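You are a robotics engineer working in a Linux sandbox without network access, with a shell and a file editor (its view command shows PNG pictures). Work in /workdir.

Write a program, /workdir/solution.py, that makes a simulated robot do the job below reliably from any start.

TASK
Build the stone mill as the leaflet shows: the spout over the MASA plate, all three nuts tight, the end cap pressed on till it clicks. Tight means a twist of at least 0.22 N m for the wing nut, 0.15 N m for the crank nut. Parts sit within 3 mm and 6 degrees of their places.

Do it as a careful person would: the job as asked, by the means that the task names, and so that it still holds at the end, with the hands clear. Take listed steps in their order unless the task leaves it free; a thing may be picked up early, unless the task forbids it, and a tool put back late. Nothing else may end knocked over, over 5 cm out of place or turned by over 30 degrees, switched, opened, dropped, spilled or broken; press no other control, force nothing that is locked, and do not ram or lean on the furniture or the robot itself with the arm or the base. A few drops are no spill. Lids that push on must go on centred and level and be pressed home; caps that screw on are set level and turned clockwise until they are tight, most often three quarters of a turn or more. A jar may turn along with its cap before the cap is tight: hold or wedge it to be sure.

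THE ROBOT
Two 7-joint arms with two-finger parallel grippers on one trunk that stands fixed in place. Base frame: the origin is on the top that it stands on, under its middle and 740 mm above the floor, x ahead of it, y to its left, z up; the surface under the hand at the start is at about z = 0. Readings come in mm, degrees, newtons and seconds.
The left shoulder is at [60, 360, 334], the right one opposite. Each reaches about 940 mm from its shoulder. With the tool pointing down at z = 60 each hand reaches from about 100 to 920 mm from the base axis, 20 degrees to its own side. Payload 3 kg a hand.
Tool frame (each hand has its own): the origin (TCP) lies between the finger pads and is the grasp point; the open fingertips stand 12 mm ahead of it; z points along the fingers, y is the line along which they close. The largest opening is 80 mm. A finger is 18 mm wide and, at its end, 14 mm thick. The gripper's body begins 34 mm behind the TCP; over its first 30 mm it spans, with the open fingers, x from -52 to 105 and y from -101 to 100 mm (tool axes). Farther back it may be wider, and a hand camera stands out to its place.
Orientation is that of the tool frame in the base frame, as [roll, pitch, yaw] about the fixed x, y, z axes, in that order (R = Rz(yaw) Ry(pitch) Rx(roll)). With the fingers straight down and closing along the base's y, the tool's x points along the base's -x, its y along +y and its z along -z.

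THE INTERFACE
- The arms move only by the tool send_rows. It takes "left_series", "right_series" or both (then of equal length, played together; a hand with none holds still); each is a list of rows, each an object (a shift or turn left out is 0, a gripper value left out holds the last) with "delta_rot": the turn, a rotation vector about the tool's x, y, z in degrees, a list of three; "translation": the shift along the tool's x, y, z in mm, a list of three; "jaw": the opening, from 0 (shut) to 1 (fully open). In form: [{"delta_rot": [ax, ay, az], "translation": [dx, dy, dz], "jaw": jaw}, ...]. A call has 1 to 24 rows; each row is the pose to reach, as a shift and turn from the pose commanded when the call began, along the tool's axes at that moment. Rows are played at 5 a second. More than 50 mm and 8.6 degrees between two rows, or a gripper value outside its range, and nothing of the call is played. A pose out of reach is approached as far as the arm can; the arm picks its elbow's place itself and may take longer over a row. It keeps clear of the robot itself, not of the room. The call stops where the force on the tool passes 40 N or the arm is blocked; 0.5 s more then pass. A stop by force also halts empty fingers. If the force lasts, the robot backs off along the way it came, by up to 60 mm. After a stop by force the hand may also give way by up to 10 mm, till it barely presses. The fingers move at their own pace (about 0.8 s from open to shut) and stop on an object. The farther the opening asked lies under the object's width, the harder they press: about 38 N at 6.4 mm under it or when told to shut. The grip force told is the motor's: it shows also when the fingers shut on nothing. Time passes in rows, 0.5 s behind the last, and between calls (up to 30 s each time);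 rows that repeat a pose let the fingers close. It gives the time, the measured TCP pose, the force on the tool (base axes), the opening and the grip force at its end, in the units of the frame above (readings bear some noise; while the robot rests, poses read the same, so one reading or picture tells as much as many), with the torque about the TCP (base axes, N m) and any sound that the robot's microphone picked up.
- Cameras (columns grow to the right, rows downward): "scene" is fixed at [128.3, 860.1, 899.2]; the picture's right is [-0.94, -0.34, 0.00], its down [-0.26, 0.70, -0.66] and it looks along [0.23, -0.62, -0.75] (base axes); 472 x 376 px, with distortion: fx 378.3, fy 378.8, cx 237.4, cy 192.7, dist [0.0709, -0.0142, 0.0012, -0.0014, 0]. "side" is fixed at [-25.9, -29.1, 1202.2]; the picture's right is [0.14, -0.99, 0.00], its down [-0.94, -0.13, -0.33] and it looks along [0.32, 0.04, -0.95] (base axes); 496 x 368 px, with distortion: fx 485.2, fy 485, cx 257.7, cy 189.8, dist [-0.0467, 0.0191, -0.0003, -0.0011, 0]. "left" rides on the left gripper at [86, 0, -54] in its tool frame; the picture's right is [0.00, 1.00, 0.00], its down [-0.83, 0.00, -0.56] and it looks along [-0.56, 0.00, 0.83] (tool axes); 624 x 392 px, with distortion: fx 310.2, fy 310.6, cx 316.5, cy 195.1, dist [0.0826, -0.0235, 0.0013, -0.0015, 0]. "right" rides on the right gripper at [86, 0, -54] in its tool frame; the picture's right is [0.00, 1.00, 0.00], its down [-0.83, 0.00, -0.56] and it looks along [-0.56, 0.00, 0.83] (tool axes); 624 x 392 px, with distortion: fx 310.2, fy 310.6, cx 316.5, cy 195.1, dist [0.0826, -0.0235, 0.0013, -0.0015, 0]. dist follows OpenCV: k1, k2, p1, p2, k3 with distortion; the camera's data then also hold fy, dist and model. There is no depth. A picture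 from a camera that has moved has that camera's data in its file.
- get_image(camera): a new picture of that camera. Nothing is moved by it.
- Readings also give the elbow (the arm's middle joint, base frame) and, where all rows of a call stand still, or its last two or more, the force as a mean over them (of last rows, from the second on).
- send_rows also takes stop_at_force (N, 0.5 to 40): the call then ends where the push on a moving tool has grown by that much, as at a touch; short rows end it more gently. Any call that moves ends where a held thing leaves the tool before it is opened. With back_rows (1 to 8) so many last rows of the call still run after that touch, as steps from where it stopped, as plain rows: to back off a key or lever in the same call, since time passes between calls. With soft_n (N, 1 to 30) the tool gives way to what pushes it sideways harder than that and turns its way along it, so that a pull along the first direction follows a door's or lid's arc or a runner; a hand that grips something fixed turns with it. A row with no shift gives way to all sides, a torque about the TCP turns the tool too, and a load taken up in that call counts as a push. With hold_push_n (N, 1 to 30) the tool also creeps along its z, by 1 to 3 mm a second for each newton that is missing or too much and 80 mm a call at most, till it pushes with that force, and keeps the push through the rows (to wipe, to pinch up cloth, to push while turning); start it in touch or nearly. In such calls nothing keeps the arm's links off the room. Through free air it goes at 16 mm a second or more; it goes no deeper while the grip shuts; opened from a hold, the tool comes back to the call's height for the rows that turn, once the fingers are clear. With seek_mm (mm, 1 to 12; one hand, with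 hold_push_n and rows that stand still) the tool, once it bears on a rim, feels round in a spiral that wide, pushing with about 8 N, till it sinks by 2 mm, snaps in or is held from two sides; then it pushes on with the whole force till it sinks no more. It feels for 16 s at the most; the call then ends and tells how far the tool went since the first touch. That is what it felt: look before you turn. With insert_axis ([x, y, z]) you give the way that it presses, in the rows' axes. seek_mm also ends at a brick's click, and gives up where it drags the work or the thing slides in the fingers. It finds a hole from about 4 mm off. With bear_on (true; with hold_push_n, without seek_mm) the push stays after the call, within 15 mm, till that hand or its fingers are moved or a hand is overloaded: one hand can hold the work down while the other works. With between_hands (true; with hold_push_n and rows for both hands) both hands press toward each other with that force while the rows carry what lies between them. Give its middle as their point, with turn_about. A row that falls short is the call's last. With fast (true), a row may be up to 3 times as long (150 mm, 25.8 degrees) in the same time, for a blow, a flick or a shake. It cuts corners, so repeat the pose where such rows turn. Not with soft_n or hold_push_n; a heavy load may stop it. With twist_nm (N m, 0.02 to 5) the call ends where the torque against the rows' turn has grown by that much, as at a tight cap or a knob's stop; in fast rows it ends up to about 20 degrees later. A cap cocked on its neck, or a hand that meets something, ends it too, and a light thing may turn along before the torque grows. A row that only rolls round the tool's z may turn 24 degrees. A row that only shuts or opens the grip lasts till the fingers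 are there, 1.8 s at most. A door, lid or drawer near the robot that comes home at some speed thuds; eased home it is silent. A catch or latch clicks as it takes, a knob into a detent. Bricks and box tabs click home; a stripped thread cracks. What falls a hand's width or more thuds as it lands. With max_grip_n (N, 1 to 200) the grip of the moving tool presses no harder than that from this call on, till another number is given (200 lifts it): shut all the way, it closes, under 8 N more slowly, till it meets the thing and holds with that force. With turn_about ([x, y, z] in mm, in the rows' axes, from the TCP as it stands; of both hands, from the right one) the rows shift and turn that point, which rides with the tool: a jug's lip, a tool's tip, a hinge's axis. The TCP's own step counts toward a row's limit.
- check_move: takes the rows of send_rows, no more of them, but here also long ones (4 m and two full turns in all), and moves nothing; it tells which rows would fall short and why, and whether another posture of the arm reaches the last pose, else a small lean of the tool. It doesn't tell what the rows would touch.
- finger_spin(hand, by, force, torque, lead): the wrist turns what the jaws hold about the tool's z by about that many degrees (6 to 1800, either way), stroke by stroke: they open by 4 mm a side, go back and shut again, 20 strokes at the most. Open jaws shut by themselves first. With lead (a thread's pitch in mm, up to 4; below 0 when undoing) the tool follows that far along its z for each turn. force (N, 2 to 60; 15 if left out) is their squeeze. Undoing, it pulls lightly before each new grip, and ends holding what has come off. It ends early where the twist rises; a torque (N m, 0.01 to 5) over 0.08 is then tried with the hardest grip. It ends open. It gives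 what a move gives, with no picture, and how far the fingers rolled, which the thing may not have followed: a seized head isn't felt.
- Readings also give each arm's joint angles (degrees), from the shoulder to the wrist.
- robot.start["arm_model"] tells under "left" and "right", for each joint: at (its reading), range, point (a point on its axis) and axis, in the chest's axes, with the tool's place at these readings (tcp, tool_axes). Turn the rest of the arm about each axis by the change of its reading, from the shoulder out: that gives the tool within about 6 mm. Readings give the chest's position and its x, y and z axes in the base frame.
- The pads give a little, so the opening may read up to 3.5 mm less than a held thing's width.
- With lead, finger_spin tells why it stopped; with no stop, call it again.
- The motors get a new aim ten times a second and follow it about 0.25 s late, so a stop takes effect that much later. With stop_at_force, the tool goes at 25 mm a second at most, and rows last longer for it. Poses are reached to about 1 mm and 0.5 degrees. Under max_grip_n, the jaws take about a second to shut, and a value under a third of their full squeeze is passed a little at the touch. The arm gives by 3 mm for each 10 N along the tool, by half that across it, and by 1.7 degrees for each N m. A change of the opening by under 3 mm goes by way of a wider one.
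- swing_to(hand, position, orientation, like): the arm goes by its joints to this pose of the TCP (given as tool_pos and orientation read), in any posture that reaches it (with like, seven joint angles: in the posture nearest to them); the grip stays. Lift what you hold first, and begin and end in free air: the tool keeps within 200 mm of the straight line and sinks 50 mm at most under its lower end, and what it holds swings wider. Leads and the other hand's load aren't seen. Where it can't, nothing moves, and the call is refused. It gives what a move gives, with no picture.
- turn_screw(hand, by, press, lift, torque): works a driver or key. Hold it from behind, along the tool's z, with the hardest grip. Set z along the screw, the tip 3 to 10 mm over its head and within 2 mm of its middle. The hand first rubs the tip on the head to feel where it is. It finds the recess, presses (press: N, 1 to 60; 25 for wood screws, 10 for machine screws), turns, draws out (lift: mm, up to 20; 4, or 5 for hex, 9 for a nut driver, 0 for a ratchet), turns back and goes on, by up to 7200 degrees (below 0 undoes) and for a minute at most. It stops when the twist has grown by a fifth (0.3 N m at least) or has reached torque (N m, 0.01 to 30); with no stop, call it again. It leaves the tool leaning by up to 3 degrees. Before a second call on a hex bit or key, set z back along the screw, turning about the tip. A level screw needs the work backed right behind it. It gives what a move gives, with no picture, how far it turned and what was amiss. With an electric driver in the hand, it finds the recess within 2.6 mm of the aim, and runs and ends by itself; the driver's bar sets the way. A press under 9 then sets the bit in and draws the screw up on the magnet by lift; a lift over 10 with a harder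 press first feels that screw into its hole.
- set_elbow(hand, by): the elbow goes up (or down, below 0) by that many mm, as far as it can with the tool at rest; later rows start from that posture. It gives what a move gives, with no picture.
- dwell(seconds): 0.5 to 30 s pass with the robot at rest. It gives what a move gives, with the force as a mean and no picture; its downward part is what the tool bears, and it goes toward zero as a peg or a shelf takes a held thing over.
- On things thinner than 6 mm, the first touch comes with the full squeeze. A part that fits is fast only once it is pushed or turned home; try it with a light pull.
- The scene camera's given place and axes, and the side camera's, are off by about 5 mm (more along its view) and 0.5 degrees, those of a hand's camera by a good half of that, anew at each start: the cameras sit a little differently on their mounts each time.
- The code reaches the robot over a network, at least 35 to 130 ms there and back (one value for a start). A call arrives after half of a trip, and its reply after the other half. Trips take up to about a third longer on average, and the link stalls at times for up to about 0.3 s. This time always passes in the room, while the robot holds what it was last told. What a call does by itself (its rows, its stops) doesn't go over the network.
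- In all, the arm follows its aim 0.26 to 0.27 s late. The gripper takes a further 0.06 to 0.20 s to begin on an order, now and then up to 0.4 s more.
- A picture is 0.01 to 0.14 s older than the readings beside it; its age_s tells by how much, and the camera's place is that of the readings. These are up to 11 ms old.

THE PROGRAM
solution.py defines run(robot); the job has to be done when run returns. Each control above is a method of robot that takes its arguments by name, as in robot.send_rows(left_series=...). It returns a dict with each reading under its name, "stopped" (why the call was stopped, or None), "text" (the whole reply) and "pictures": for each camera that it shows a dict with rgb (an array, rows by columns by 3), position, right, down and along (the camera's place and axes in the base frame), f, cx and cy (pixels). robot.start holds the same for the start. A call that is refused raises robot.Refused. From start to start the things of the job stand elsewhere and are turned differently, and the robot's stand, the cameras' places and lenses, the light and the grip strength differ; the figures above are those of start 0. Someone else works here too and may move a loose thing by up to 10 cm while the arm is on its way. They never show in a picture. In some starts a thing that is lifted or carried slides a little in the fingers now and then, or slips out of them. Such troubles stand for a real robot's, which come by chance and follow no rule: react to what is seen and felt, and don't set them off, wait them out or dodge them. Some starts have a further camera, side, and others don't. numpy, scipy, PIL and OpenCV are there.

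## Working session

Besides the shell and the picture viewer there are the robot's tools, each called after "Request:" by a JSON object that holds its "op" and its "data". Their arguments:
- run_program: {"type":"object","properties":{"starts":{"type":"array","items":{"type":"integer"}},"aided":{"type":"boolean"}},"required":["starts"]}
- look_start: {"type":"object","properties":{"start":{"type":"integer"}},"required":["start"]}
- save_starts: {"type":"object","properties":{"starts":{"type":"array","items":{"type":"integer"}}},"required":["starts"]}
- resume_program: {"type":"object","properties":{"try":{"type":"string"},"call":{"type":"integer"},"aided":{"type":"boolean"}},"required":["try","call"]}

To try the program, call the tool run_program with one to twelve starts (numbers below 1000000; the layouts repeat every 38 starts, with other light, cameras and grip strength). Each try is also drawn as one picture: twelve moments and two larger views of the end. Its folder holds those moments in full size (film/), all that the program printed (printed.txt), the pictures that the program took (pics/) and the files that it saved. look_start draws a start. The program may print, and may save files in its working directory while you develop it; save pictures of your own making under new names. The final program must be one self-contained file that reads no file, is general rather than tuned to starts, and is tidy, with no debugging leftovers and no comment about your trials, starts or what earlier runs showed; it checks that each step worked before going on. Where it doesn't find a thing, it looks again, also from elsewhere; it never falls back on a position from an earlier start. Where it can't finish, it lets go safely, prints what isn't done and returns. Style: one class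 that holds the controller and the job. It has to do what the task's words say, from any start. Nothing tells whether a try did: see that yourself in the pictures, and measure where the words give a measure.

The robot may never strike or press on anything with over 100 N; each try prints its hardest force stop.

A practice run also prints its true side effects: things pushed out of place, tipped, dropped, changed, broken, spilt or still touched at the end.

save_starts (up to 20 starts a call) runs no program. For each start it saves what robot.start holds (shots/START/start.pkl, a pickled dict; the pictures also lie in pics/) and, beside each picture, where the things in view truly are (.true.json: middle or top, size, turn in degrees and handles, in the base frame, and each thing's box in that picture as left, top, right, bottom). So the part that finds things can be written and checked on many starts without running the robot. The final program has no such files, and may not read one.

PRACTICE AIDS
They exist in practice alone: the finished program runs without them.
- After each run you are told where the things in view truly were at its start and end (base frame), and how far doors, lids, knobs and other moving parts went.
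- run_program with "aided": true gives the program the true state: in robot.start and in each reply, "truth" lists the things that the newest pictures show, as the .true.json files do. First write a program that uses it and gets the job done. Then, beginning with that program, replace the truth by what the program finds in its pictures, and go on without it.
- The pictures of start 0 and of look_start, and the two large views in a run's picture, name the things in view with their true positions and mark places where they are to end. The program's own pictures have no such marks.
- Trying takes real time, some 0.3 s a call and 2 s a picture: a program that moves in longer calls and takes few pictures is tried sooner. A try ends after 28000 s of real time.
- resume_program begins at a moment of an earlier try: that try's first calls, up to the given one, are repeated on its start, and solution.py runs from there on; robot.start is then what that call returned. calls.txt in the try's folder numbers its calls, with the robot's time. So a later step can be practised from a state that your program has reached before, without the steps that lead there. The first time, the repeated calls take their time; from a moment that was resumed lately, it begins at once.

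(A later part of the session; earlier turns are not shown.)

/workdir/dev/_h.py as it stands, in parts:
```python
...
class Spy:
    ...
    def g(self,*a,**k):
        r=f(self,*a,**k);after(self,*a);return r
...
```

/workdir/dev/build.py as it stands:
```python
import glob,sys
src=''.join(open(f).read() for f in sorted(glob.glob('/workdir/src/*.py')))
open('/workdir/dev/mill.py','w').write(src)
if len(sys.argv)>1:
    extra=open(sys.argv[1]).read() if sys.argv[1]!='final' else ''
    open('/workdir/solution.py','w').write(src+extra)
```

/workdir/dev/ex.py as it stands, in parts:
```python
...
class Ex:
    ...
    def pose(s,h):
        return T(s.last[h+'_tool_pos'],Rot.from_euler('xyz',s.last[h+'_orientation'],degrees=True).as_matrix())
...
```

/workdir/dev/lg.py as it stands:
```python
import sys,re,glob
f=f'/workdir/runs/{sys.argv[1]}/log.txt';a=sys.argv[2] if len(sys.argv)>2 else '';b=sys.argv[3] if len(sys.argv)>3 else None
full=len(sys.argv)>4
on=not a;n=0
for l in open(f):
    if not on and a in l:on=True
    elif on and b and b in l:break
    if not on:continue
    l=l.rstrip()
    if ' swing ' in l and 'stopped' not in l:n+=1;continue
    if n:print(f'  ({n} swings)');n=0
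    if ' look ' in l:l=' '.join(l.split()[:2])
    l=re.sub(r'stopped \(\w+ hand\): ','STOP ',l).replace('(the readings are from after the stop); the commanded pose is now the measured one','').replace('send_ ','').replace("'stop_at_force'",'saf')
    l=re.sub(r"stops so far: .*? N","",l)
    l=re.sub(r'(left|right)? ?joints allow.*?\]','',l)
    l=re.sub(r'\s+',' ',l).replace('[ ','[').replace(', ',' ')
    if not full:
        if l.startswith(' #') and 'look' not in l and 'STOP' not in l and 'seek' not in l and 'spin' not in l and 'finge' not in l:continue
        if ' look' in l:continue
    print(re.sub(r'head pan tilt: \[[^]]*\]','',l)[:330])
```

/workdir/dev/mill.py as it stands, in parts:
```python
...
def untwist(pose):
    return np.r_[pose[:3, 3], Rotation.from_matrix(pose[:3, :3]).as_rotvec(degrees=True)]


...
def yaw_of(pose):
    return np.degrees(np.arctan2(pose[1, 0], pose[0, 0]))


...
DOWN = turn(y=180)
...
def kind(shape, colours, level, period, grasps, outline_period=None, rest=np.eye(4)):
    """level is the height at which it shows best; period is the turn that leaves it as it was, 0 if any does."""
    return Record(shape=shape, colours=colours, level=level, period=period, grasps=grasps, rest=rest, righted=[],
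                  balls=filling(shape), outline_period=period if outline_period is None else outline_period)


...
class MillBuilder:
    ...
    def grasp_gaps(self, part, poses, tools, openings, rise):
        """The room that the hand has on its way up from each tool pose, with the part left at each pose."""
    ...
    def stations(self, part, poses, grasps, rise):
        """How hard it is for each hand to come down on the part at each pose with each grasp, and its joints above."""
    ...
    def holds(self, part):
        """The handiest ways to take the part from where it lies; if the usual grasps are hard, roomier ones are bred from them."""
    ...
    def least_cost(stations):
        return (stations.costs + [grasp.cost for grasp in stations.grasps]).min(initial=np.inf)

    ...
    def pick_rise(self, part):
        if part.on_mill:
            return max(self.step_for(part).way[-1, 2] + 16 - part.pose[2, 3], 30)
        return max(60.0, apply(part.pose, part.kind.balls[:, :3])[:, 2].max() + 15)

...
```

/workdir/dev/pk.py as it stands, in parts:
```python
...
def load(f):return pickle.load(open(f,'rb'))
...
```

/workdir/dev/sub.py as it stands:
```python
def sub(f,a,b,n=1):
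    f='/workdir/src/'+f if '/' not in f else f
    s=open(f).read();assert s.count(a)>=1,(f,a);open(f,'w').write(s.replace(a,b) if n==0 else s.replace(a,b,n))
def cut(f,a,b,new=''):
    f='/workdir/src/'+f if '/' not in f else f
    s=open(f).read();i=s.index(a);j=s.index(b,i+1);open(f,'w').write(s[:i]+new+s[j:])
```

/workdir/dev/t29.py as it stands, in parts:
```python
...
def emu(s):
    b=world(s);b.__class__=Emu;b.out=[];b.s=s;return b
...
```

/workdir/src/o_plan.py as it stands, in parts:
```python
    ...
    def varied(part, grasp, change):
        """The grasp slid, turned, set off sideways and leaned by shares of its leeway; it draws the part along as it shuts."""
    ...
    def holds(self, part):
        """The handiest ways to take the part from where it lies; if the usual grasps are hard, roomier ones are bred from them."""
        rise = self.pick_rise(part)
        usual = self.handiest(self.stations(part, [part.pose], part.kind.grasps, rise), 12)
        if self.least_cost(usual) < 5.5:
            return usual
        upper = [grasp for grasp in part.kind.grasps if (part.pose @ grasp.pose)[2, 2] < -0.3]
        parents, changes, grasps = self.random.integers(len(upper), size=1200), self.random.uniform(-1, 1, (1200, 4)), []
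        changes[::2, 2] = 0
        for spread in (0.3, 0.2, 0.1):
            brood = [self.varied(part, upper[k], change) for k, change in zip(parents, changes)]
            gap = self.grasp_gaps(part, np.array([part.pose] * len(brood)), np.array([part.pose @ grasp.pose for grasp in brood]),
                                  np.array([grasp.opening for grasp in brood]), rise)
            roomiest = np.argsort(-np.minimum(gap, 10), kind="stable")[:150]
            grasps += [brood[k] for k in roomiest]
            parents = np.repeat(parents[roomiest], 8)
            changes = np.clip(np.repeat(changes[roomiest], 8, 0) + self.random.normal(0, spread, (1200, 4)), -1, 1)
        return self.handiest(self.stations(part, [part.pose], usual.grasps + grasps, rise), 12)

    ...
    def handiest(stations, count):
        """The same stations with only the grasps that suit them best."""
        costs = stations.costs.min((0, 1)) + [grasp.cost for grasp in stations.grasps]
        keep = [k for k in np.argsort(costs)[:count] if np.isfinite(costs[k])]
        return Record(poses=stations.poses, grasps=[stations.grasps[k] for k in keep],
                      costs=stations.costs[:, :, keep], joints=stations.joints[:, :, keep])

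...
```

```bash
cd /workdir/dev; export OMP_NUM_THREADS=1 OPENBLAS_NUM_THREADS=1; cat > t61.py <<'EOF'
from t29 import *
b=emu(31)
print('leaflet',b.fixtures['leaflet'][1][:3,3],yaw_of(b.fixtures['leaflet'][1]),'wall',b.wall)
for n,p in b.parts.items():print(n,p.pose[:2,3].round())
p=b.parts['end cap']
for k in range(3):
    t=time.time();h=b.holds(p);print(b.least_cost(h),len(h.grasps),time.time()-t)
rise=b.pick_rise(p)
G=p.kind.grasps
gap=b.grasp_gaps(p,np.array([p.pose]*len(G)),np.array([p.pose@g.pose for g in G]),np.array([g.opening for g in G]),rise)
print(gap.reshape(24,6).round())
st=b.stations(p,[p.pose],G,rise)
print(st.costs[0,0].reshape(24,6).round())
EOF
python3 t61.py; ls ../shots/31/pics; ls ../runs/008_start31
```

```text
leaflet [641. 396.   0.] 0.0 wall 745
trough [343. 629.]
bed stone [445. 827.]
spindle [255. 459.]
runner stone [498. 107.]
feed worm [170. 325.]
hopper [250. 156.]
bridge [565.   5.]
bush [435. 199.]
first wing nut [ 89. 601.]
second wing nut [503. 240.]
crank [119.  57.]
crank nut [543. -56.]
grip [577. 796.]
end cap [691. 640.]
7.83811842369454 1 1.5546162128448486
7.787437645173451 1 1.5241458415985107
inf 0 1.5706877708435059
[[ -49.  -34.  -75.  -42. -145.  -38.]
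 [ -40.  -43.  -65.  -48. -127.  -49.]
 [ -30.  -49.  -56.  -50. -100.  -49.]
 [ -41.  -48.  -58.  -48.  -76.  -58.]
 [ -47.  -51.  -55.  -63.  -62.  -79.]
 [ -49.  -51.  -47.  -52.  -46.  -54.]
 [ -45.  -56.  -38.  -68.  -34.  -75.]
 [ -37.  -58.  -28.  -81.  -20. -104.]
 [ -24.  -57.  -26. -112.  -13. -144.]
 [ -19.  -70.  -18. -135.  -26. -174.]
 [ -19.  -77.  -20. -149.  -23. -191.]
 [ -19.  -79.  -22. -152.  -24. -195.]
 [ -19.  -75.  -34. -145.  -42. -186.]
 [ -19.  -65.  -43. -127.  -48. -163.]
 [ -30.  -56.  -49. -100.  -50. -129.]
 [ -41.  -58.  -48.  -76.  -48.  -86.]
 [ -47.  -55.  -51.  -62.  -63.  -66.]
 [ -49.  -47.  -51.  -46.  -52.  -45.]
 [ -45.  -38.  -56.  -34.  -68.  -31.]
 [ -37.  -28.  -58.  -20.  -81.  -15.]
 [ -32.  -26.  -57.  -13. -112.   -6.]
 [ -45.  -19.  -70.  -26. -135.  -20.]
 [ -51.  -22.  -77.  -23. -149.  -28.]
 [ -51.  -22.  -79.  -24. -152.  -20.]]
[[inf inf inf inf inf inf]
 [inf inf inf inf inf inf]
 [inf inf inf inf inf inf]
 [inf inf inf inf inf inf]
 [inf inf inf inf inf inf]
 [inf inf inf inf inf inf]
 [inf inf inf inf inf inf]
 [inf inf inf inf inf inf]
 [inf inf inf inf inf inf]
 [inf inf inf inf inf inf]
 [inf inf inf inf inf inf]
 [inf inf inf inf inf inf]
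 [inf inf inf inf inf inf]
 [inf inf inf inf inf inf]
 [inf inf inf inf inf inf]
 [inf inf inf inf inf inf]
 [inf inf inf inf inf inf]
 [inf inf inf inf inf inf]
 [inf inf inf inf inf inf]
 [inf inf inf inf inf inf]
 [inf inf inf inf inf inf]
 [inf inf inf inf inf inf]
 [inf inf inf inf inf inf]
 [inf inf inf inf inf inf]]
000_left.json
000_left.png
000_left.true.json
000_right.json
000_right.png
000_right.true.json
000_scene.json
000_scene.png
000_scene.true.json
000_side.json
000_side.png
000_side.true.json
calls.txt
film.png
printed.txt
solution.py
v000_first.pkl
v001_survey.pkl
v002_survey.pkl
v003_survey.pkl
v004_survey.pkl
v005_survey.pkl
v006_survey.pkl
v007_survey.pkl
v008_survey.pkl
v009_first.pkl
v010_survey.pkl
v011_survey.pkl
v012_masa.pkl
v013_masa.pkl
```

Request:
{"op": "look_start", "data": {"start": 31}}

```text
t: 0.0
left_tool_pos: [396.5, 542.4, 415.5]
left_orientation: [-180.0, 0.0, -180.0]
left_force: [-0.3, 0.3, 0.6]
left_moment: [0.01, -0.02, 0.02]
left_opening: 80.1
left_grip_force: 0.1
left_joint angles: [-26.1, -32.0, -2.0, 137.5, -1.1, 74.5, -27.5]
left_elbow: [-31.0, 318.7, 646.3]
right_tool_pos: [694.4, -360.1, 389.5]
right_orientation: [-180.0, 0.0, 180.0]
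right_force: [-0.6, 0.0, -0.7]
right_moment: [0.0, 0.01, 0.01]
right_opening: 80.0
right_grip_force: 0.0
right_joint angles: [0.3, 13.6, -0.3, 92.2, 0.1, 74.2, 0.0]
right_elbow: [214.3, -360.1, 621.2]
chest position: [-0.0, -0.1, 334.0]
chest axes: [[1.0, 0.0, 0.0], [0.0, 1.0, 0.0], [0.0, 0.0, 1.0]]
pictures: runs/030_start31/pics/000_scene.png, runs/030_start31/pics/000_right.png, runs/030_start31/pics/000_left.png, runs/030_start31/pics/000_side.png
```

```bash
cd /workdir; python3 - <<'EOF'
import json,glob
seen={}
for f in glob.glob('shots/31/pics/*.true.json'):
    d=json.load(open(f))
    d=d if isinstance(d,list) else d.get('things',d)
    for t in d:
        seen[t['name']+str([round(x) for x in t.get('centre',t.get('top',[0]))])]=t
for k,t in seen.items():print(k,t.get('size'),t.get('yaw'))
EOF
```

```text
masa trough[330, 623, 12] [158.0, 187.0, 24.0] -64.0
bed stone[445, 827, 15] [109.0, 109.0, 30.0] 141.0
mill spindle[258, 363, 6] [12.0, 12.0, 190.0] 92.0
runner stone[498, 107, 22] [108.0, 108.0, 44.0] -90.0
feed worm[170, 325, 25] [26.0, 26.0, 50.0] -99.0
corn hopper[250, 156, 27] [116.0, 116.0, 54.0] -138.0
mill bridge[565, 5, 6] [252.0, 41.0, 12.0] 0.0
bearing bush[435, 199, 11] [27.0, 28.0, 22.0] -110.0
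mill crank[90, 81, 37] [98.0, 23.0, 74.0] 141.0
crank grip[577, 796, 28] [26.0, 26.0, 55.0] 154.0
wing nut[89, 601, 11] [36.0, 17.0, 21.0] 89.0
wing nut[503, 240, 11] [36.0, 17.0, 21.0] -25.0
crank nut[543, -56, 8] [25.0, 25.0, 16.0] -141.0
end cap[691, 640, 8] [19.0, 19.0, 16.0] -162.0
steamer lid[575, -320, 26] [205.0, 205.0, 52.0] -90.0
stone mill leaflet[641, 396, 133] [420.0, 193.0, 265.0] -90.0
```

View /workdir/runs/030_start31/pics/000_scene.png

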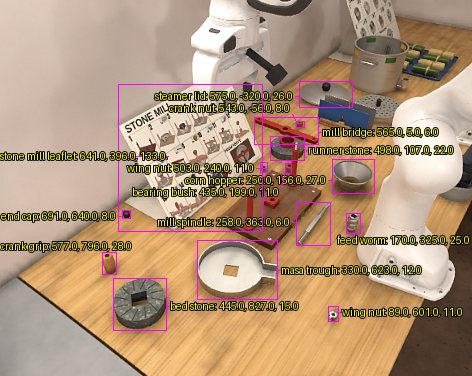

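View /workdir/runs/030_start31/pics/000_left.png

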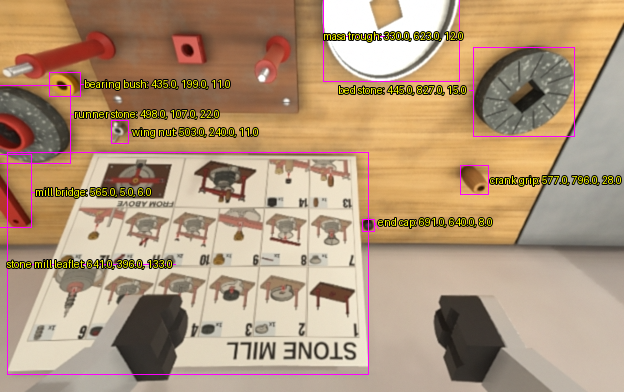

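```bash
cd /workdir; export OMP_NUM_THREADS=1 OPENBLAS_NUM_THREADS=1; cat > /tmp/e2.py <<'EOF'
import sys; sys.path.insert(0,'dev')
from sub import *
cut('o_plan.py','''        for spread in (0.3, 0.2, 0.1):''','''        return self.handiest(self.stations(part, [part.pose], usual.grasps + grasps''','''        for spread in (0.4, 0.3, 0.2, 0.12, 0.06, 0):
            brood = [self.varied(part, upper[k], change) for k, change in zip(parents, changes)]
            gap = self.grasp_gaps(part, np.array([part.pose] * len(brood)), np.array([part.pose @ grasp.pose for grasp in brood]),
                                  np.array([grasp.opening for grasp in brood]), rise)
            roomiest = np.argsort(-np.minimum(gap, 10), kind="stable")[:100]
            grasps += [brood[k] for k in roomiest if gap[k] > 2]
            parents = np.repeat(parents[roomiest], 12)
            changes = np.clip(np.repeat(changes[roomiest], 12, 0) + self.random.normal(0, spread, (1200, 4)), -1, 1)
''')
EOF
python3 /tmp/e2.py; python3 dev/build.py; cd dev; cat > t61.py <<'EOF'
from t29 import *
b=emu(31)
p=b.parts['end cap'];rise=b.pick_rise(p)
for k in range(6):
    t=time.time();h=b.holds(p);G=h.grasps
    gap=b.grasp_gaps(p,np.array([p.pose]*len(G)),np.array([p.pose@g.pose for g in G]),np.array([g.opening for g in G]),rise)
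    print(b.least_cost(h),len(h.grasps),time.time()-t,gap[:3],untwist(p.pose@G[0].pose@DOWN),G[0].offset,G[0].opening)
EOF
python3 t61.py
```

```text
7.14035908137131 12 4.8362507820129395 [3.29 2.92 3.1 ] [682.29 663.44  14.38  -0.43   2.44  20.07] 25.0 76.0
7.074991478245158 12 4.803098201751709 [3.38 2.97 3.29] [681.83 663.24  14.39  -0.48   2.55  21.39] 25.0 76.0
7.271114092334989 12 4.467739582061768 [3.16 2.66 2.8 ] [683.56 663.83  14.35  -0.35   2.26  17.65] 25.0 76.0
7.272277815439766 12 4.624969482421875 [2.98 3.06 2.86] [683.49 663.84  14.31  -0.31   2.02  17.24] 25.0 76.0
7.223953805397018 12 4.708797931671143 [3.04 3.04 3.32] [682.81 663.62  14.33  -0.35   2.14  18.78] 25.0 76.0
7.351836643210362 12 4.604856014251709 [2.88 3.3  3.3 ] [680.46 662.8   14.37  -0.46   2.37  22.03] 25.0 76.0
```

```bash
cd /workdir; python3 dev/lg.py 029_start85 "PART hopper" "PART bridge" | cut -c1-220 | head -70; ls runs/029_start85 | grep -i hopper
```

```text
PART hopper
 plan hopper right True 2.24 [45.47 -26.25 48.0 35.32 20.39 57.58]
  (4 swings)
 confirm [-0.0 -0.35 -0.0 -0.0 -0.0 0.2] 0.45
 confirm [0.01 0.06 -0.08 0.0 -0.0 -0.02] 0.27
 grasp [-4.21 -1.18 -0.72 0.03 0.16 -0.26] 0.17 2.8
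  (4 swings)
 slid [1.05 0.04 -1.03 -2.12 0.79 -0.44] 0.15 0.26 0.17
 drift [0.07 0.44 -0.62 0.03 -0.02 0.0] 0.79
 mate [0.0 -0.01 4.0 0.11 0.06 8.79] 0.61
 slid [0.02 0.02 -0.04 -0.21 -0.05 -0.09] 0.29 0.29 0.17
 drift [0.09 0.13 -0.52 0.01 -0.01 0.02] 0.78
 mate [-0.0 -0.01 4.0 0.08 0.0 8.22] 0.59
 felt 0 16.44 [0.0 0.0 0.0] [-0.2 1.1 2.9]
 felt 1 16.44 [-0.81 -0.46 0.0] [0.9 0.0 4.1]
 felt 2 16.64 [0.27 -0.33 0.0] [-0.9 -0.1 4.0]
 drift [-0.21 -0.02 -0.47 0.01 -0.02 0.01] 0.75
 slid [0.01 0.01 -0.05 -0.22 -0.05 -0.05] 0.28 0.28 0.17
 felt 3 16.32 [0.0 0.0 0.0] [-0.7 -0.4 1.8]
 felt 4 16.4 [-0.91 0.62 0.0] [0.3 0.0 3.8]
 felt 5 16.31 [0.31 -0.55 0.0] [0.5 0.3 4.2]
 drift [-0.19 0.07 -0.51 0.01 -0.02 0.01] 0.74
 slid [0.03 -0.01 -0.02 -0.16 -0.01 -0.06] 0.31 0.31 0.17
 felt 6 16.86 [0.0 0.0 0.0] [2.0 0.0 4.1]
 felt 7 16.95 [-0.54 0.66 0.0] [0.4 1.1 1.4]
 felt 8 17.04 [0.27 -0.43 0.0] [-0.2 0.0 3.7]
 drift [-0.25 0.18 -0.44 0.01 -0.02 0.01] 0.74
 slid [0.02 0.01 -0.04 -0.17 0.03 -0.01] 0.3 0.3 0.17
 felt 9 16.54 [0.0 0.0 0.0] [0.6 -0.9 2.7]
 felt 10 16.53 [-1.0 -0.95 0.0] [0.3 0.9 3.6]
 felt 11 16.72 [1.13 1.44 0.0] [0.9 -0.7 5.1]
 drift [-0.36 0.27 -0.51 0.02 -0.01 0.0] 0.75
 slid [0.01 -0.0 -0.0 -0.08 0.0 -0.02] 0.3 0.3 0.17
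 felt 12 16.59 [0.0 0.0 0.0] [1.5 0.8 3.5]
 felt 13 16.87 [2.14 1.38 0.0] [0.3 -0.1 3.6]
 felt 14 16.66 [3.16 2.86 0.0] [-0.5 0.1 3.6]
 drift [-0.31 0.15 -0.51 0.02 -0.02 0.01] 0.75
 slid [0.01 -0.0 0.01 -0.04 -0.0 -0.02] 0.31 0.31 0.17
CHECKPOINT trouble1 300
 TROUBLE the hopper would not go down
  (5 swings)
 slid [0.08 -0.02 0.1 0.14 0.06 -0.14] 0.22 0.22 0.17
 confirm [-4.75 1.07 0.0 0.0 -0.0 0.05] 0.46
 plan hopper left True 0.35 [37.12 37.12 48.0 -36.94 15.3 -43.21]
  (8 swings)
 confirm [-0.96 -3.23 0.0 0.0 0.0 -0.0] 0.27
 confirm [-1.02 2.8 1.12 -0.0 -0.0 0.0] 0.31
 grasp [-2.55 -2.19 1.85 0.03 -0.02 -0.1] 0.27 4.2
  (3 swings)
 slid [-0.91 0.01 1.54 -0.26 2.29 -0.8] 0.16 0.29 0.27
 drift [-2.13 0.15 0.52 -0.01 0.06 -0.02] 0.76
 mate [-0.02 0.0 4.0 -0.06 -0.1 10.44] 0.6
 slid [-0.02 0.01 0.02 -0.01 -0.03 -0.03] 0.3 0.3 0.27
 drift [-2.22 0.33 0.44 -0.0 0.07 -0.02] 0.77
 mate [-0.01 0.01 4.0 -0.14 -0.05 11.57] 0.58
 felt 0 9.29 [0.0 0.0 0.0] [-0.8 -0.1 0.0]
 felt 0 -1.41 [0.0 0.0 0.0] [-0.1 -0.1 1.4]
 felt 0 -2.61 [0.0 0.0 0.0] [0.0 -0.3 5.2]
 seated at [-0.35 -0.34 76.89 0.18 0.04 -59.9]
 drift [-1.94 -0.22 0.51 -0.02 0.05 -0.0] 0.74
 lies at [-0.49 0.59 80.12 -0.68 0.3 -60.13] [-0.44 0.55 0.62 -0.7 -0.07 -0.05] 0.6
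CHECKPOINT hopper 342
ck_hopper.pkl
v063_hopper-look_from_above.pkl
v255_hopper-come_down.pkl
v257_hopper-come_down.pkl
v260_hopper-pick.pkl
v266_hopper-carry.pkl
v268_hopper-seat.pkl
v276_hopper-feel_in.pkl
v282_hopper-feel_in.pkl
v288_hopper-feel_in.pkl
v294_hopper-feel_in.pkl
v300_hopper-feel_in.pkl
v308_hopper-carry.pkl
v312_hopper-put_down.pkl
v322_hopper-come_down.pkl
v324_hopper-come_down.pkl
v327_hopper-pick.pkl
v332_hopper-carry.pkl
v334_hopper-seat.pkl
v342_hopper-check_seat.pkl
```

```bash
cd /workdir/dev; export OMP_NUM_THREADS=1 OPENBLAS_NUM_THREADS=1; cat ov.py | head -40; python3 ov.py 029_start85 255:hopper 257:hopper 260:hopper 268:hopper s=600 c=2; cd ..; for r in 029_start42 029_start57 029_start89 026_start55 026_start64 026_start51 026_start47; do echo $r; python3 dev/lg.py $r "PART hopper" "PART bridge" 2>/dev/null| grep -E "plan|confirm|grasp|slid|felt|lies" | cut -c1-120 | head -12; done
```

```text
from dv import *
def shapeof(n):return KINDS[n if n in KINDS else n.split(' ',1)[1]].shape
def show(v,names=None,size=500,full=False,pad=14):
    items=[]
    for h,l in v.load.items():
        if l and h==v.hand:items.append((l[0],shapeof(l[0]),v.tool@l[1]))
    held=[l[0] for l in v.load.values() if l]
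    for n,(P,s) in v.world.items():
        if P is not None and n not in held and (s or (names and n in names)):items.append((n,shapeof(n),P))
    items.append(('base',BASE,v.base))
    if names:items.sort(key=lambda i:i[0] not in names)
    if full:
        im=cv2.resize(np.ascontiguousarray(v.rgb[::-1,::-1,::-1]),None,fx=size/624,fy=size/624,interpolation=cv2.INTER_AREA if size<624 else cv2.INTER_CUBIC)
        cv2.putText(im,v.name[:28],(3,12),0,.42,(255,0,0),1);return im
    return overlay(v,[i[1:] for i in items],size,label=v.name[:30],pad=pad)
def V(run,n):return loadv(glob.glob(f'/workdir/runs/{run}/v{n:03d}_*.pkl')[0])
if __name__=='__main__':
    run=sys.argv[1];ims=[]
    full='full' in sys.argv;size=next((int(a[2:]) for a in sys.argv if a.startswith('s=')),500);cols=next((int(a[2:]) for a in sys.argv if a.startswith('c=')),3)
    for a in sys.argv[2:]:
        if a[0].isdigit():
            n,*names=a.split(':');ims.append(show(V(run,int(n)),names,size,full))
    mont(ims,'/workdir/v/a.png',cols)
029_start42
 plan hopper right True 0.36 [50.71 -13.59 48.0 33.19 25.46 71.91]
 confirm [0.37 -0.29 0.0 0.0 0.0 0.2] 0.48
 confirm [0.18 -0.1 0.14 0.0 0.0 -0.02] 0.31
 grasp [0.87 2.22 1.58 0.03 0.08 0.03] 0.22 3.1
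 slid [0.57 -0.09 1.44 -0.59 -1.45 -0.59] 0.15 0.38 0.22
 slid [0.01 -0.03 0.03 -0.01 0.0 -0.03] 0.4 0.4 0.22
 felt 0 10.35 [0.0 0.0 0.0] [-2.2 -0.3 0.0]
 felt 0 6.55 [0.0 0.0 0.0] [-3.1 -0.2 -0.8]
 felt 0 -0.05 [-0.92 -0.06 0.0] [-1.2 -0.3 -0.8]
 felt 0 -2.25 [-0.92 -0.06 0.0] [-2.4 1.2 1.5]
 felt 0 -2.35 [-1.67 0.32 0.0] [-1.6 0.0 0.6]
 lies at [0.72 -0.65 79.88 0.36 0.52 15.01] [1.12 -0.3 0.38 0.42 0.46 0.03] 0.64
029_start57
029_start89
026_start55
 plan hopper right True 0.42 [50.71 -13.59 48.0 33.19 25.46 71.91]
 confirm [1.49 0.3 0.0 0.0 0.0 0.04] 0.41
 confirm [-0.02 -0.34 0.33 0.0 0.0 -0.01] 0.23
 grasp [-1.61 0.48 0.65 -0.09 -0.24 0.14] 0.35 4.2
 slid [0.17 0.01 0.1 -0.3 0.52 0.02] 0.56 0.56 0.35
 slid [0.01 -0.03 0.04 -0.08 0.03 0.01] 0.6 0.6 0.35
 felt 0 11.49 [0.0 0.0 0.0] [1.5 2.1 2.9]
 felt 0 -0.12 [0.48 0.68 0.0] [0.7 -0.3 0.4]
 felt 0 -0.32 [0.48 0.68 0.0] [0.8 -0.8 3.7]
 lies at [-0.89 -0.52 80.23 0.12 -0.05 14.94] [-0.59 -0.39 0.73 0.12 -0.06 0.01] 0.69
026_start64
 plan hopper left True 0.21 [26.25 -45.47 48.0 38.09 10.21 28.82]
 confirm [-1.24 2.24 0.0 0.0 -0.0 -0.09] 0.4
 confirm [-0.4 -0.55 1.11 0.0 0.0 -0.01] 0.27
 grasp [0.29 -0.06 -1.0 -0.16 -0.08 0.11] 0.29 3.7
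 slid [1.07 0.17 -0.79 -1.74 0.01 -0.49] 0.28 0.52 0.29
 slid [-0.01 0.01 0.02 -0.05 -0.07 -0.02] 0.52 0.52 0.29
 felt 0 12.71 [0.0 0.0 0.0] [1.8 -2.8 -0.4]
 felt 0 2.42 [0.52 -0.8 0.0] [-0.8 -0.2 -0.8]
 felt 0 1.6 [0.52 -0.8 0.0] [1.3 0.2 3.3]
 lies at [-0.96 0.87 80.57 0.32 -0.02 60.07] [-0.36 0.15 1.07 0.25 -0.17 0.05] 0.71
026_start51
026_start47
 plan hopper right True 2.23 [45.47 -26.25 48.0 35.32 20.39 57.58]
 confirm [-0.9 -0.16 0.0 0.0 -0.0 0.07] 0.41
 confirm [-0.0 0.01 0.01 -0.0 -0.0 0.03] 0.28
 grasp [-3.93 -0.46 -0.86 -0.18 -0.0 -0.2] 0.25 2.6
 slid [0.04 0.03 -0.02 -0.14 0.06 -0.06] 0.29 0.29 0.25
 slid [-0.0 0.01 0.01 -0.04 0.0 0.0] 0.3 0.3 0.25
 felt 0 14.74 [0.0 0.0 0.0] [-0.4 0.4 3.4]
 felt 1 14.94 [-0.53 0.37 0.0] [1.5 -0.1 3.8]
 felt 2 14.94 [0.74 0.33 0.0] [-0.2 0.5 4.3]
 slid [0.0 0.04 -0.07 -0.17 -0.0 -0.01] 0.3 0.3 0.25
 felt 3 7.87 [0.0 0.0 0.0] [0.1 0.3 0.3]
 felt 0 0.06 [0.0 0.0 0.0] [1.1 0.1 0.8]
```

View /workdir/v/a.png

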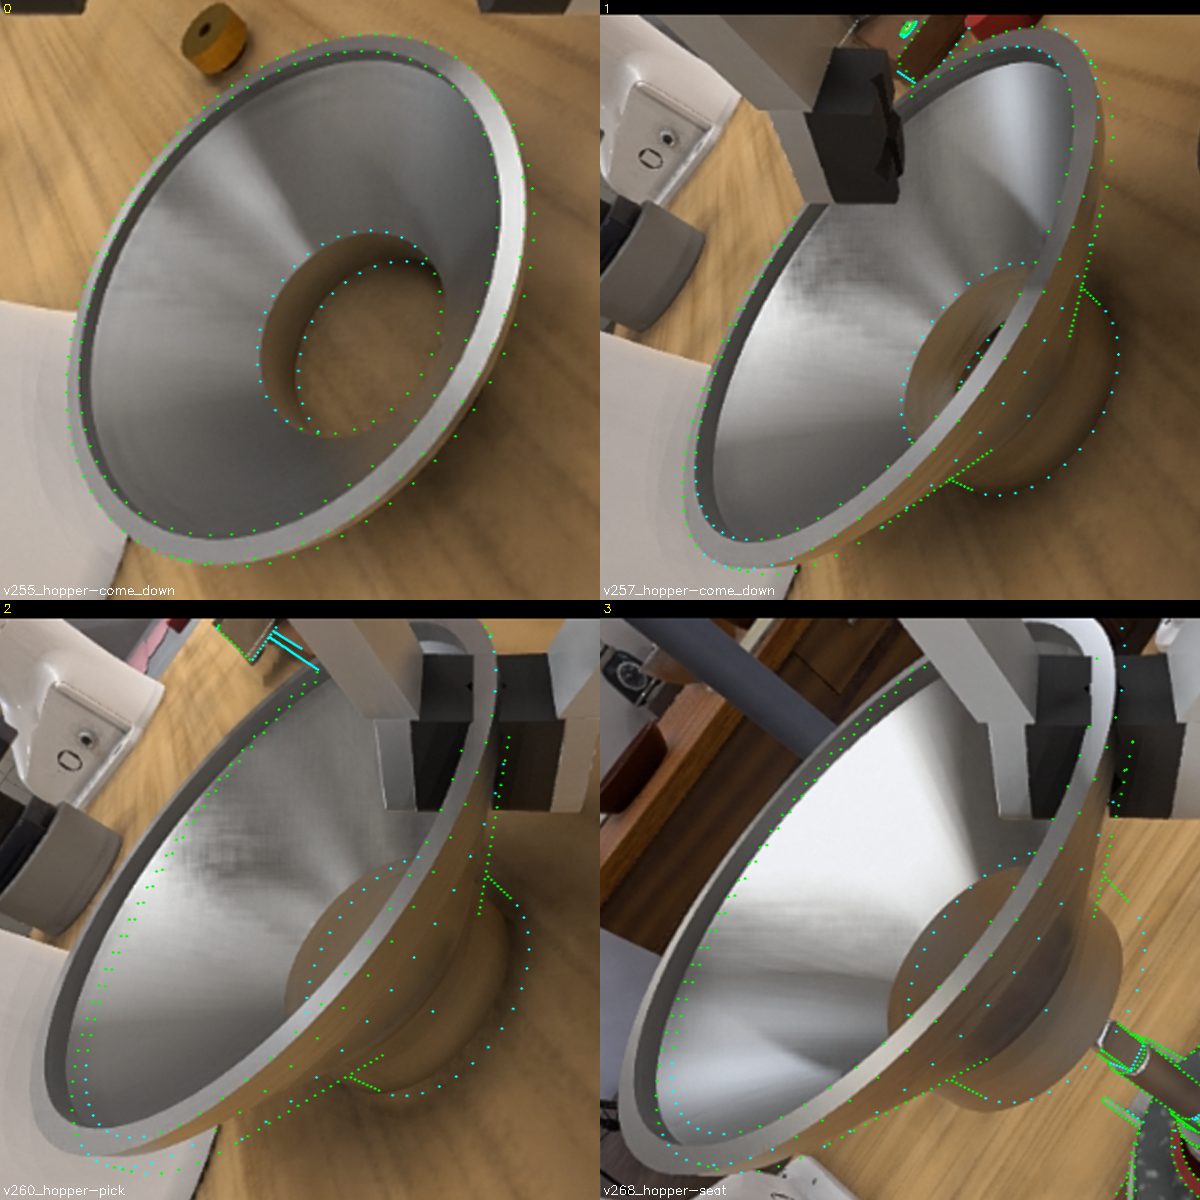

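```bash
cd /workdir; sed -n '/^def seen_edges/,$p' src/d_vision.py | head -190; grep -n "ON_TABLE =\|SNUG\b.*=\|NEAR_TABLE" src/d_vision.py src/e_find.py | head; cat dev/t60.py
```

```text
def seen_edges(view, shape, seen_as, others=()):
    """Points, tangents and weights of the edges that show of a shape at this pose in the camera's frame."""
    eye = inv(seen_as)[:3, 3]
    points, tangents, normals, inner = creases(shape)
    facing = (normals * unit(eye - points)[:, None]).sum(-1) > 0.03
    sharpness = np.clip((np.abs(inner - 180) - 25) / 65, 0, 1)
    weights = np.where(inner < 180, np.where(facing.all(1), 0.7 * sharpness, facing.any(1)),
                       0.3 * sharpness * facing.all(1))
    weights = weights * np.where(points[:, 2] < shape.low[2] + 0.1, 0.5, 1)
    more_points, more_tangents, more_normals = contours(shape, eye)
    outward = np.vstack([unit(normals.sum(1)), more_normals])
    points, tangents = np.vstack([points, more_points]), np.vstack([tangents, more_tangents])
    weights = np.r_[weights, np.ones(len(more_points))]
    weights *= np.minimum(1.3 * norm(np.cross(tangents, unit(eye - points)), axis=1), 1)
    keep = (weights > 0.1) & in_picture(view, project(view, apply(seen_as, points)))
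    back = inv(view.camera @ seen_as)
    bodies = [(shape, np.eye(4))] + [(other, back @ pose) for other, pose in others]
    keep[keep] = unhidden(points[keep] + 0.3 * outward[keep], eye, bodies)
    return points[keep], tangents[keep], weights[keep]


def edge_pixels(view, points, tangents, seen_as):
    """Pixels of edge points and the unit normals of the edges in the picture."""
    pixels = project(view, apply(seen_as, points))
    along = unit(project(view, apply(seen_as, points + 0.1 * tangents)) - pixels)
    return pixels, along[..., ::-1] * (1, -1)


def edge_profiles(view, pixels, normals, reach):
    """Offsets along the normals, and how strong an edge of that direction lies at each."""
    offsets = np.arange(-reach - 1, reach + 1.01, 0.5)
    spots = pixels[:, None] + offsets[:, None] * normals[:, None]
    before, middle, after = (sample(view.tones, spots + k * normals[:, None, ::-1] * (1, -1)) for k in (-1, 0, 1))
    tones = (before + middle + after) / 3
    level = ndimage.uniform_filter1d(tones[..., 0], 9, axis=1)[:, 1:-1] + 25
    across = norm(tones[:, 2:] - tones[:, :-2], axis=2)
    return offsets[1:-1], np.maximum(across - 0.25 * norm(after - before, axis=2)[:, 1:-1], 0) / level


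def edge_merits(view, pixels, normals, reach):
    """Offsets along the normals, how surely an edge lies at each (0 to 1), and the profiles that tell so."""
    offsets, strength = edge_profiles(view, pixels, normals, reach)
    left, middle, right = strength[:, :-2], strength[:, 1:-1], strength[:, 2:]
    merit = middle ** 2 / (middle ** 2 + 0.04 ** 2) * (middle >= left) * (middle > right)
    return offsets[1:-1], merit, (left, middle, right)


def nearest_edges(view, pixels, normals, reach):
    """For each pixel the offset of the likeliest edge within reach, and its strength from 0 to 1."""
    offsets, merit, profiles = edge_merits(view, pixels, normals, reach)
    best = (merit * (profiles[1] + 0.1) ** 0.3 * np.exp(-(offsets / (0.8 * reach)) ** 2)).argmax(1)
    a, b, c, merit = (values[np.arange(len(best)), best] for values in (*profiles, merit))
    return offsets[best] + 0.25 * np.clip((c - a) / np.maximum(2 * b - a - c, 1e-6), -1, 1), merit


def search_edges(sights, seen_as, spread):
    """The values, anywhere within the spread, that lay the most edges onto edges: a narrowing random search."""
    random, skip = np.random.default_rng(0), sum(len(sight[1]) for sight in sights) // 400 + 1
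    sights = [(view, *(part[::skip] for part in edges)) for view, *edges in sights]
    poses = [seen_as(0.01 * step) for step in np.vstack([0 * spread, np.diag(spread)])]
    lines = [edge_pixels(view, points, tangents, pose) for (view, points, tangents, _), pose in zip(sights, poses[0])]
    slopes = np.hstack([[100 * ((project(sight[0], apply(moved[k], sight[1])) - pixels) * normals).sum(1) for moved in poses[1:]]
                        for k, (sight, (pixels, normals)) in enumerate(zip(sights, lines))]).astype(np.float32)
    reach = int(np.clip(2.5 * np.percentile(norm(slopes, axis=0), 80), 3, 40))
    merits = [edge_merits(sight[0], *line, reach) for sight, line in zip(sights, lines)]
    merit = np.vstack([m * np.minimum(profiles[1] / 0.25, 1) ** 0.3 for _, m, profiles in merits])
    weights, middle = np.concatenate([sight[3] for sight in sights]), merit.shape[1] // 2
    shape = np.linalg.eigh(slopes * weights @ slopes.T / weights.sum())
    best, step = np.zeros((1, len(spread))), 1e3
    for blur in np.geomspace(max(reach / 9, 1.2), 0.8, 4):
        bell = np.exp(-(np.arange(-int(4 * blur), int(4 * blur) + 1) / (2 * blur)) ** 2)
        near = np.exp(ndimage.grey_dilation(np.log(merit + 1e-3), structure=np.log(bell)[None], mode="constant", cval=-7))
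        near = np.pad(near * weights[:, None] / weights.sum(), ((0, 0), (1, 1)))
        sizes = np.minimum(1.1, step / np.sqrt(np.maximum(shape[0], 1e-9)))
        trials = np.vstack([best, best[random.integers(len(best), size=1500)]
                            + random.normal(size=(1500, len(spread))) * sizes @ shape[1].T])
        cells = np.clip(2 * (trials.astype(np.float32) @ slopes) + middle + 1.5, 0, near.shape[1] - 1).astype(np.int32)
        scores = near.ravel()[cells + near.shape[1] * np.arange(len(near))].sum(1) - (trials ** 2).sum(1) / 100
        best, step = trials[np.argsort(-scores)[:20]], 0.7 * blur
    return best[0] * spread


def fit_edges(sights, seen_as, spread, reaches, start=0.0):
    """Finds the values that lay edges best onto pictures.

    sights holds (view, edge points, tangents, weights); seen_as(values) gives each sight's pose in its
    camera's frame. The values are expected within spread of zero. Returns them with the
    share of each sight's edges that is borne out.
    """
    spread = np.array(spread, float)
    values = np.zeros(len(spread)) + start
    used = [k for k, sight in enumerate(sights) if len(sight[1])]

    def match(reach):
        poses = seen_as(values)
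        for k in used:
            view, points, tangents, weights = sights[k]
            pixels, normals = edge_pixels(view, points, tangents, poses[k])
            offsets, merit = nearest_edges(view, pixels, normals, reach)
            yield k, pixels + offsets[:, None] * normals, normals, weights * merit, offsets

    for reach in np.repeat(reaches, 2) if used else ():
        matches = list(match(reach))

        def misses(trial):
            poses = seen_as(trial)
            return np.concatenate([((project(sights[k][0], apply(poses[k], sights[k][1])) - found) * normals).sum(1)
                                   for k, found, normals, _, _ in matches])

        trust = np.concatenate([m[3] for m in matches])
        miss = misses(values)
        slopes = np.array([misses(values + 0.01 * step) - miss for step in np.eye(len(values))]).T / 0.01
        change = np.zeros(len(values))
        for _ in range(5):
            weight = 0.25 * trust / (1 + ((miss + slopes @ change) / (0.3 * reach)) ** 2) ** 2
            change = -np.linalg.solve(slopes.T @ (weight[:, None] * slopes) + np.diag(spread ** -2.0),
                                      slopes.T @ (weight * miss) + values / spread ** 2)
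        values = values + change
    support = np.zeros(len(sights))
    for k, _, _, trust, offsets in match(2):
        support[k] = (trust * np.exp(-(offsets / 0.9) ** 2)).sum() / (sights[k][3].sum() + 1)
    return values, support


def viewpoint(target, away, elevation=90.0, bearing=0.0):
    """The tool pose whose camera looks at the target from so far away, facing along the bearing."""
    facing = turn(z=bearing) @ turn(y=elevation - 55.77) @ DOWN @ MOUNT
    facing[:3, 3] = np.array(target) - away * facing[:3, 2]
    return facing @ inv(MOUNT)
src/e_find.py:8:ON_TABLE = (3, 3, 0.01, 0.01, 0.01, 5)
src/e_find.py:9:NEAR_TABLE = (1.5, 1.5, 1.2, 0.01, 0.01, 2)
src/e_find.py:10:SNUG = (0.5, 0.3, 0.5, 0.5, 0.7, 0.7)
from t54 import *
def build(run,n):
    v=V(run,n);s=int(run.split('start')[1]);b=world(s%38);b.__class__=E;b.out=[];b.base=v.base;b.fixtures={'base':(BASE,v.base)}
    for k,(P,st) in v.world.items():b.parts[k].pose,b.parts[k].seated,b.parts[k].done=P,st,st
    for h,l in v.load.items():b.load[h]=l and Record(part=b.parts[l[0]],pose=l[1])
    b.q=[v];return b,v
if __name__=='__main__':
  ims=[]
  for run in ('026_start47','026_start55','026_start64'):
    fs=sorted(glob.glob(f'/workdir/runs/{run}/v*_grip-*')+glob.glob(f'/workdir/runs/{run}/v*_endcap-*')+glob.glob(f'/workdir/runs/{run}/v*_cranknut-*'))
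    for f in fs:
        n=int(f.split('/v')[-1][:3]);b,v=build(run,n);c=b.parts['crank']
        if not c.seated or not any(a in f for a in('look_from_above','carry','seat')):continue
        if 'cranknut' in f:b.parts['crank nut'].done=False
        y0=yaw_of(c.pose);t=time.time()
        if 'look_from_above' in f:
            b.q=[v];b.find_crank();o=[x for x in b.out if len(x)==5][0];sup=o[3];sec=np.sort(o[4])[::-1][[3,6]]
        else:b.sight_mate(b.localise(v));sup=b.out[-1][-1];sec=''
        print(run,v.name[:26],f'{y0:.1f}->{yaw_of(c.pose):.1f}',untwist(inv(b.base)@c.pose)[:3],round(tilt_of(c.pose),1),round(sup,2),sec,f'{time.time()-t:.0f}s',flush=True)
```

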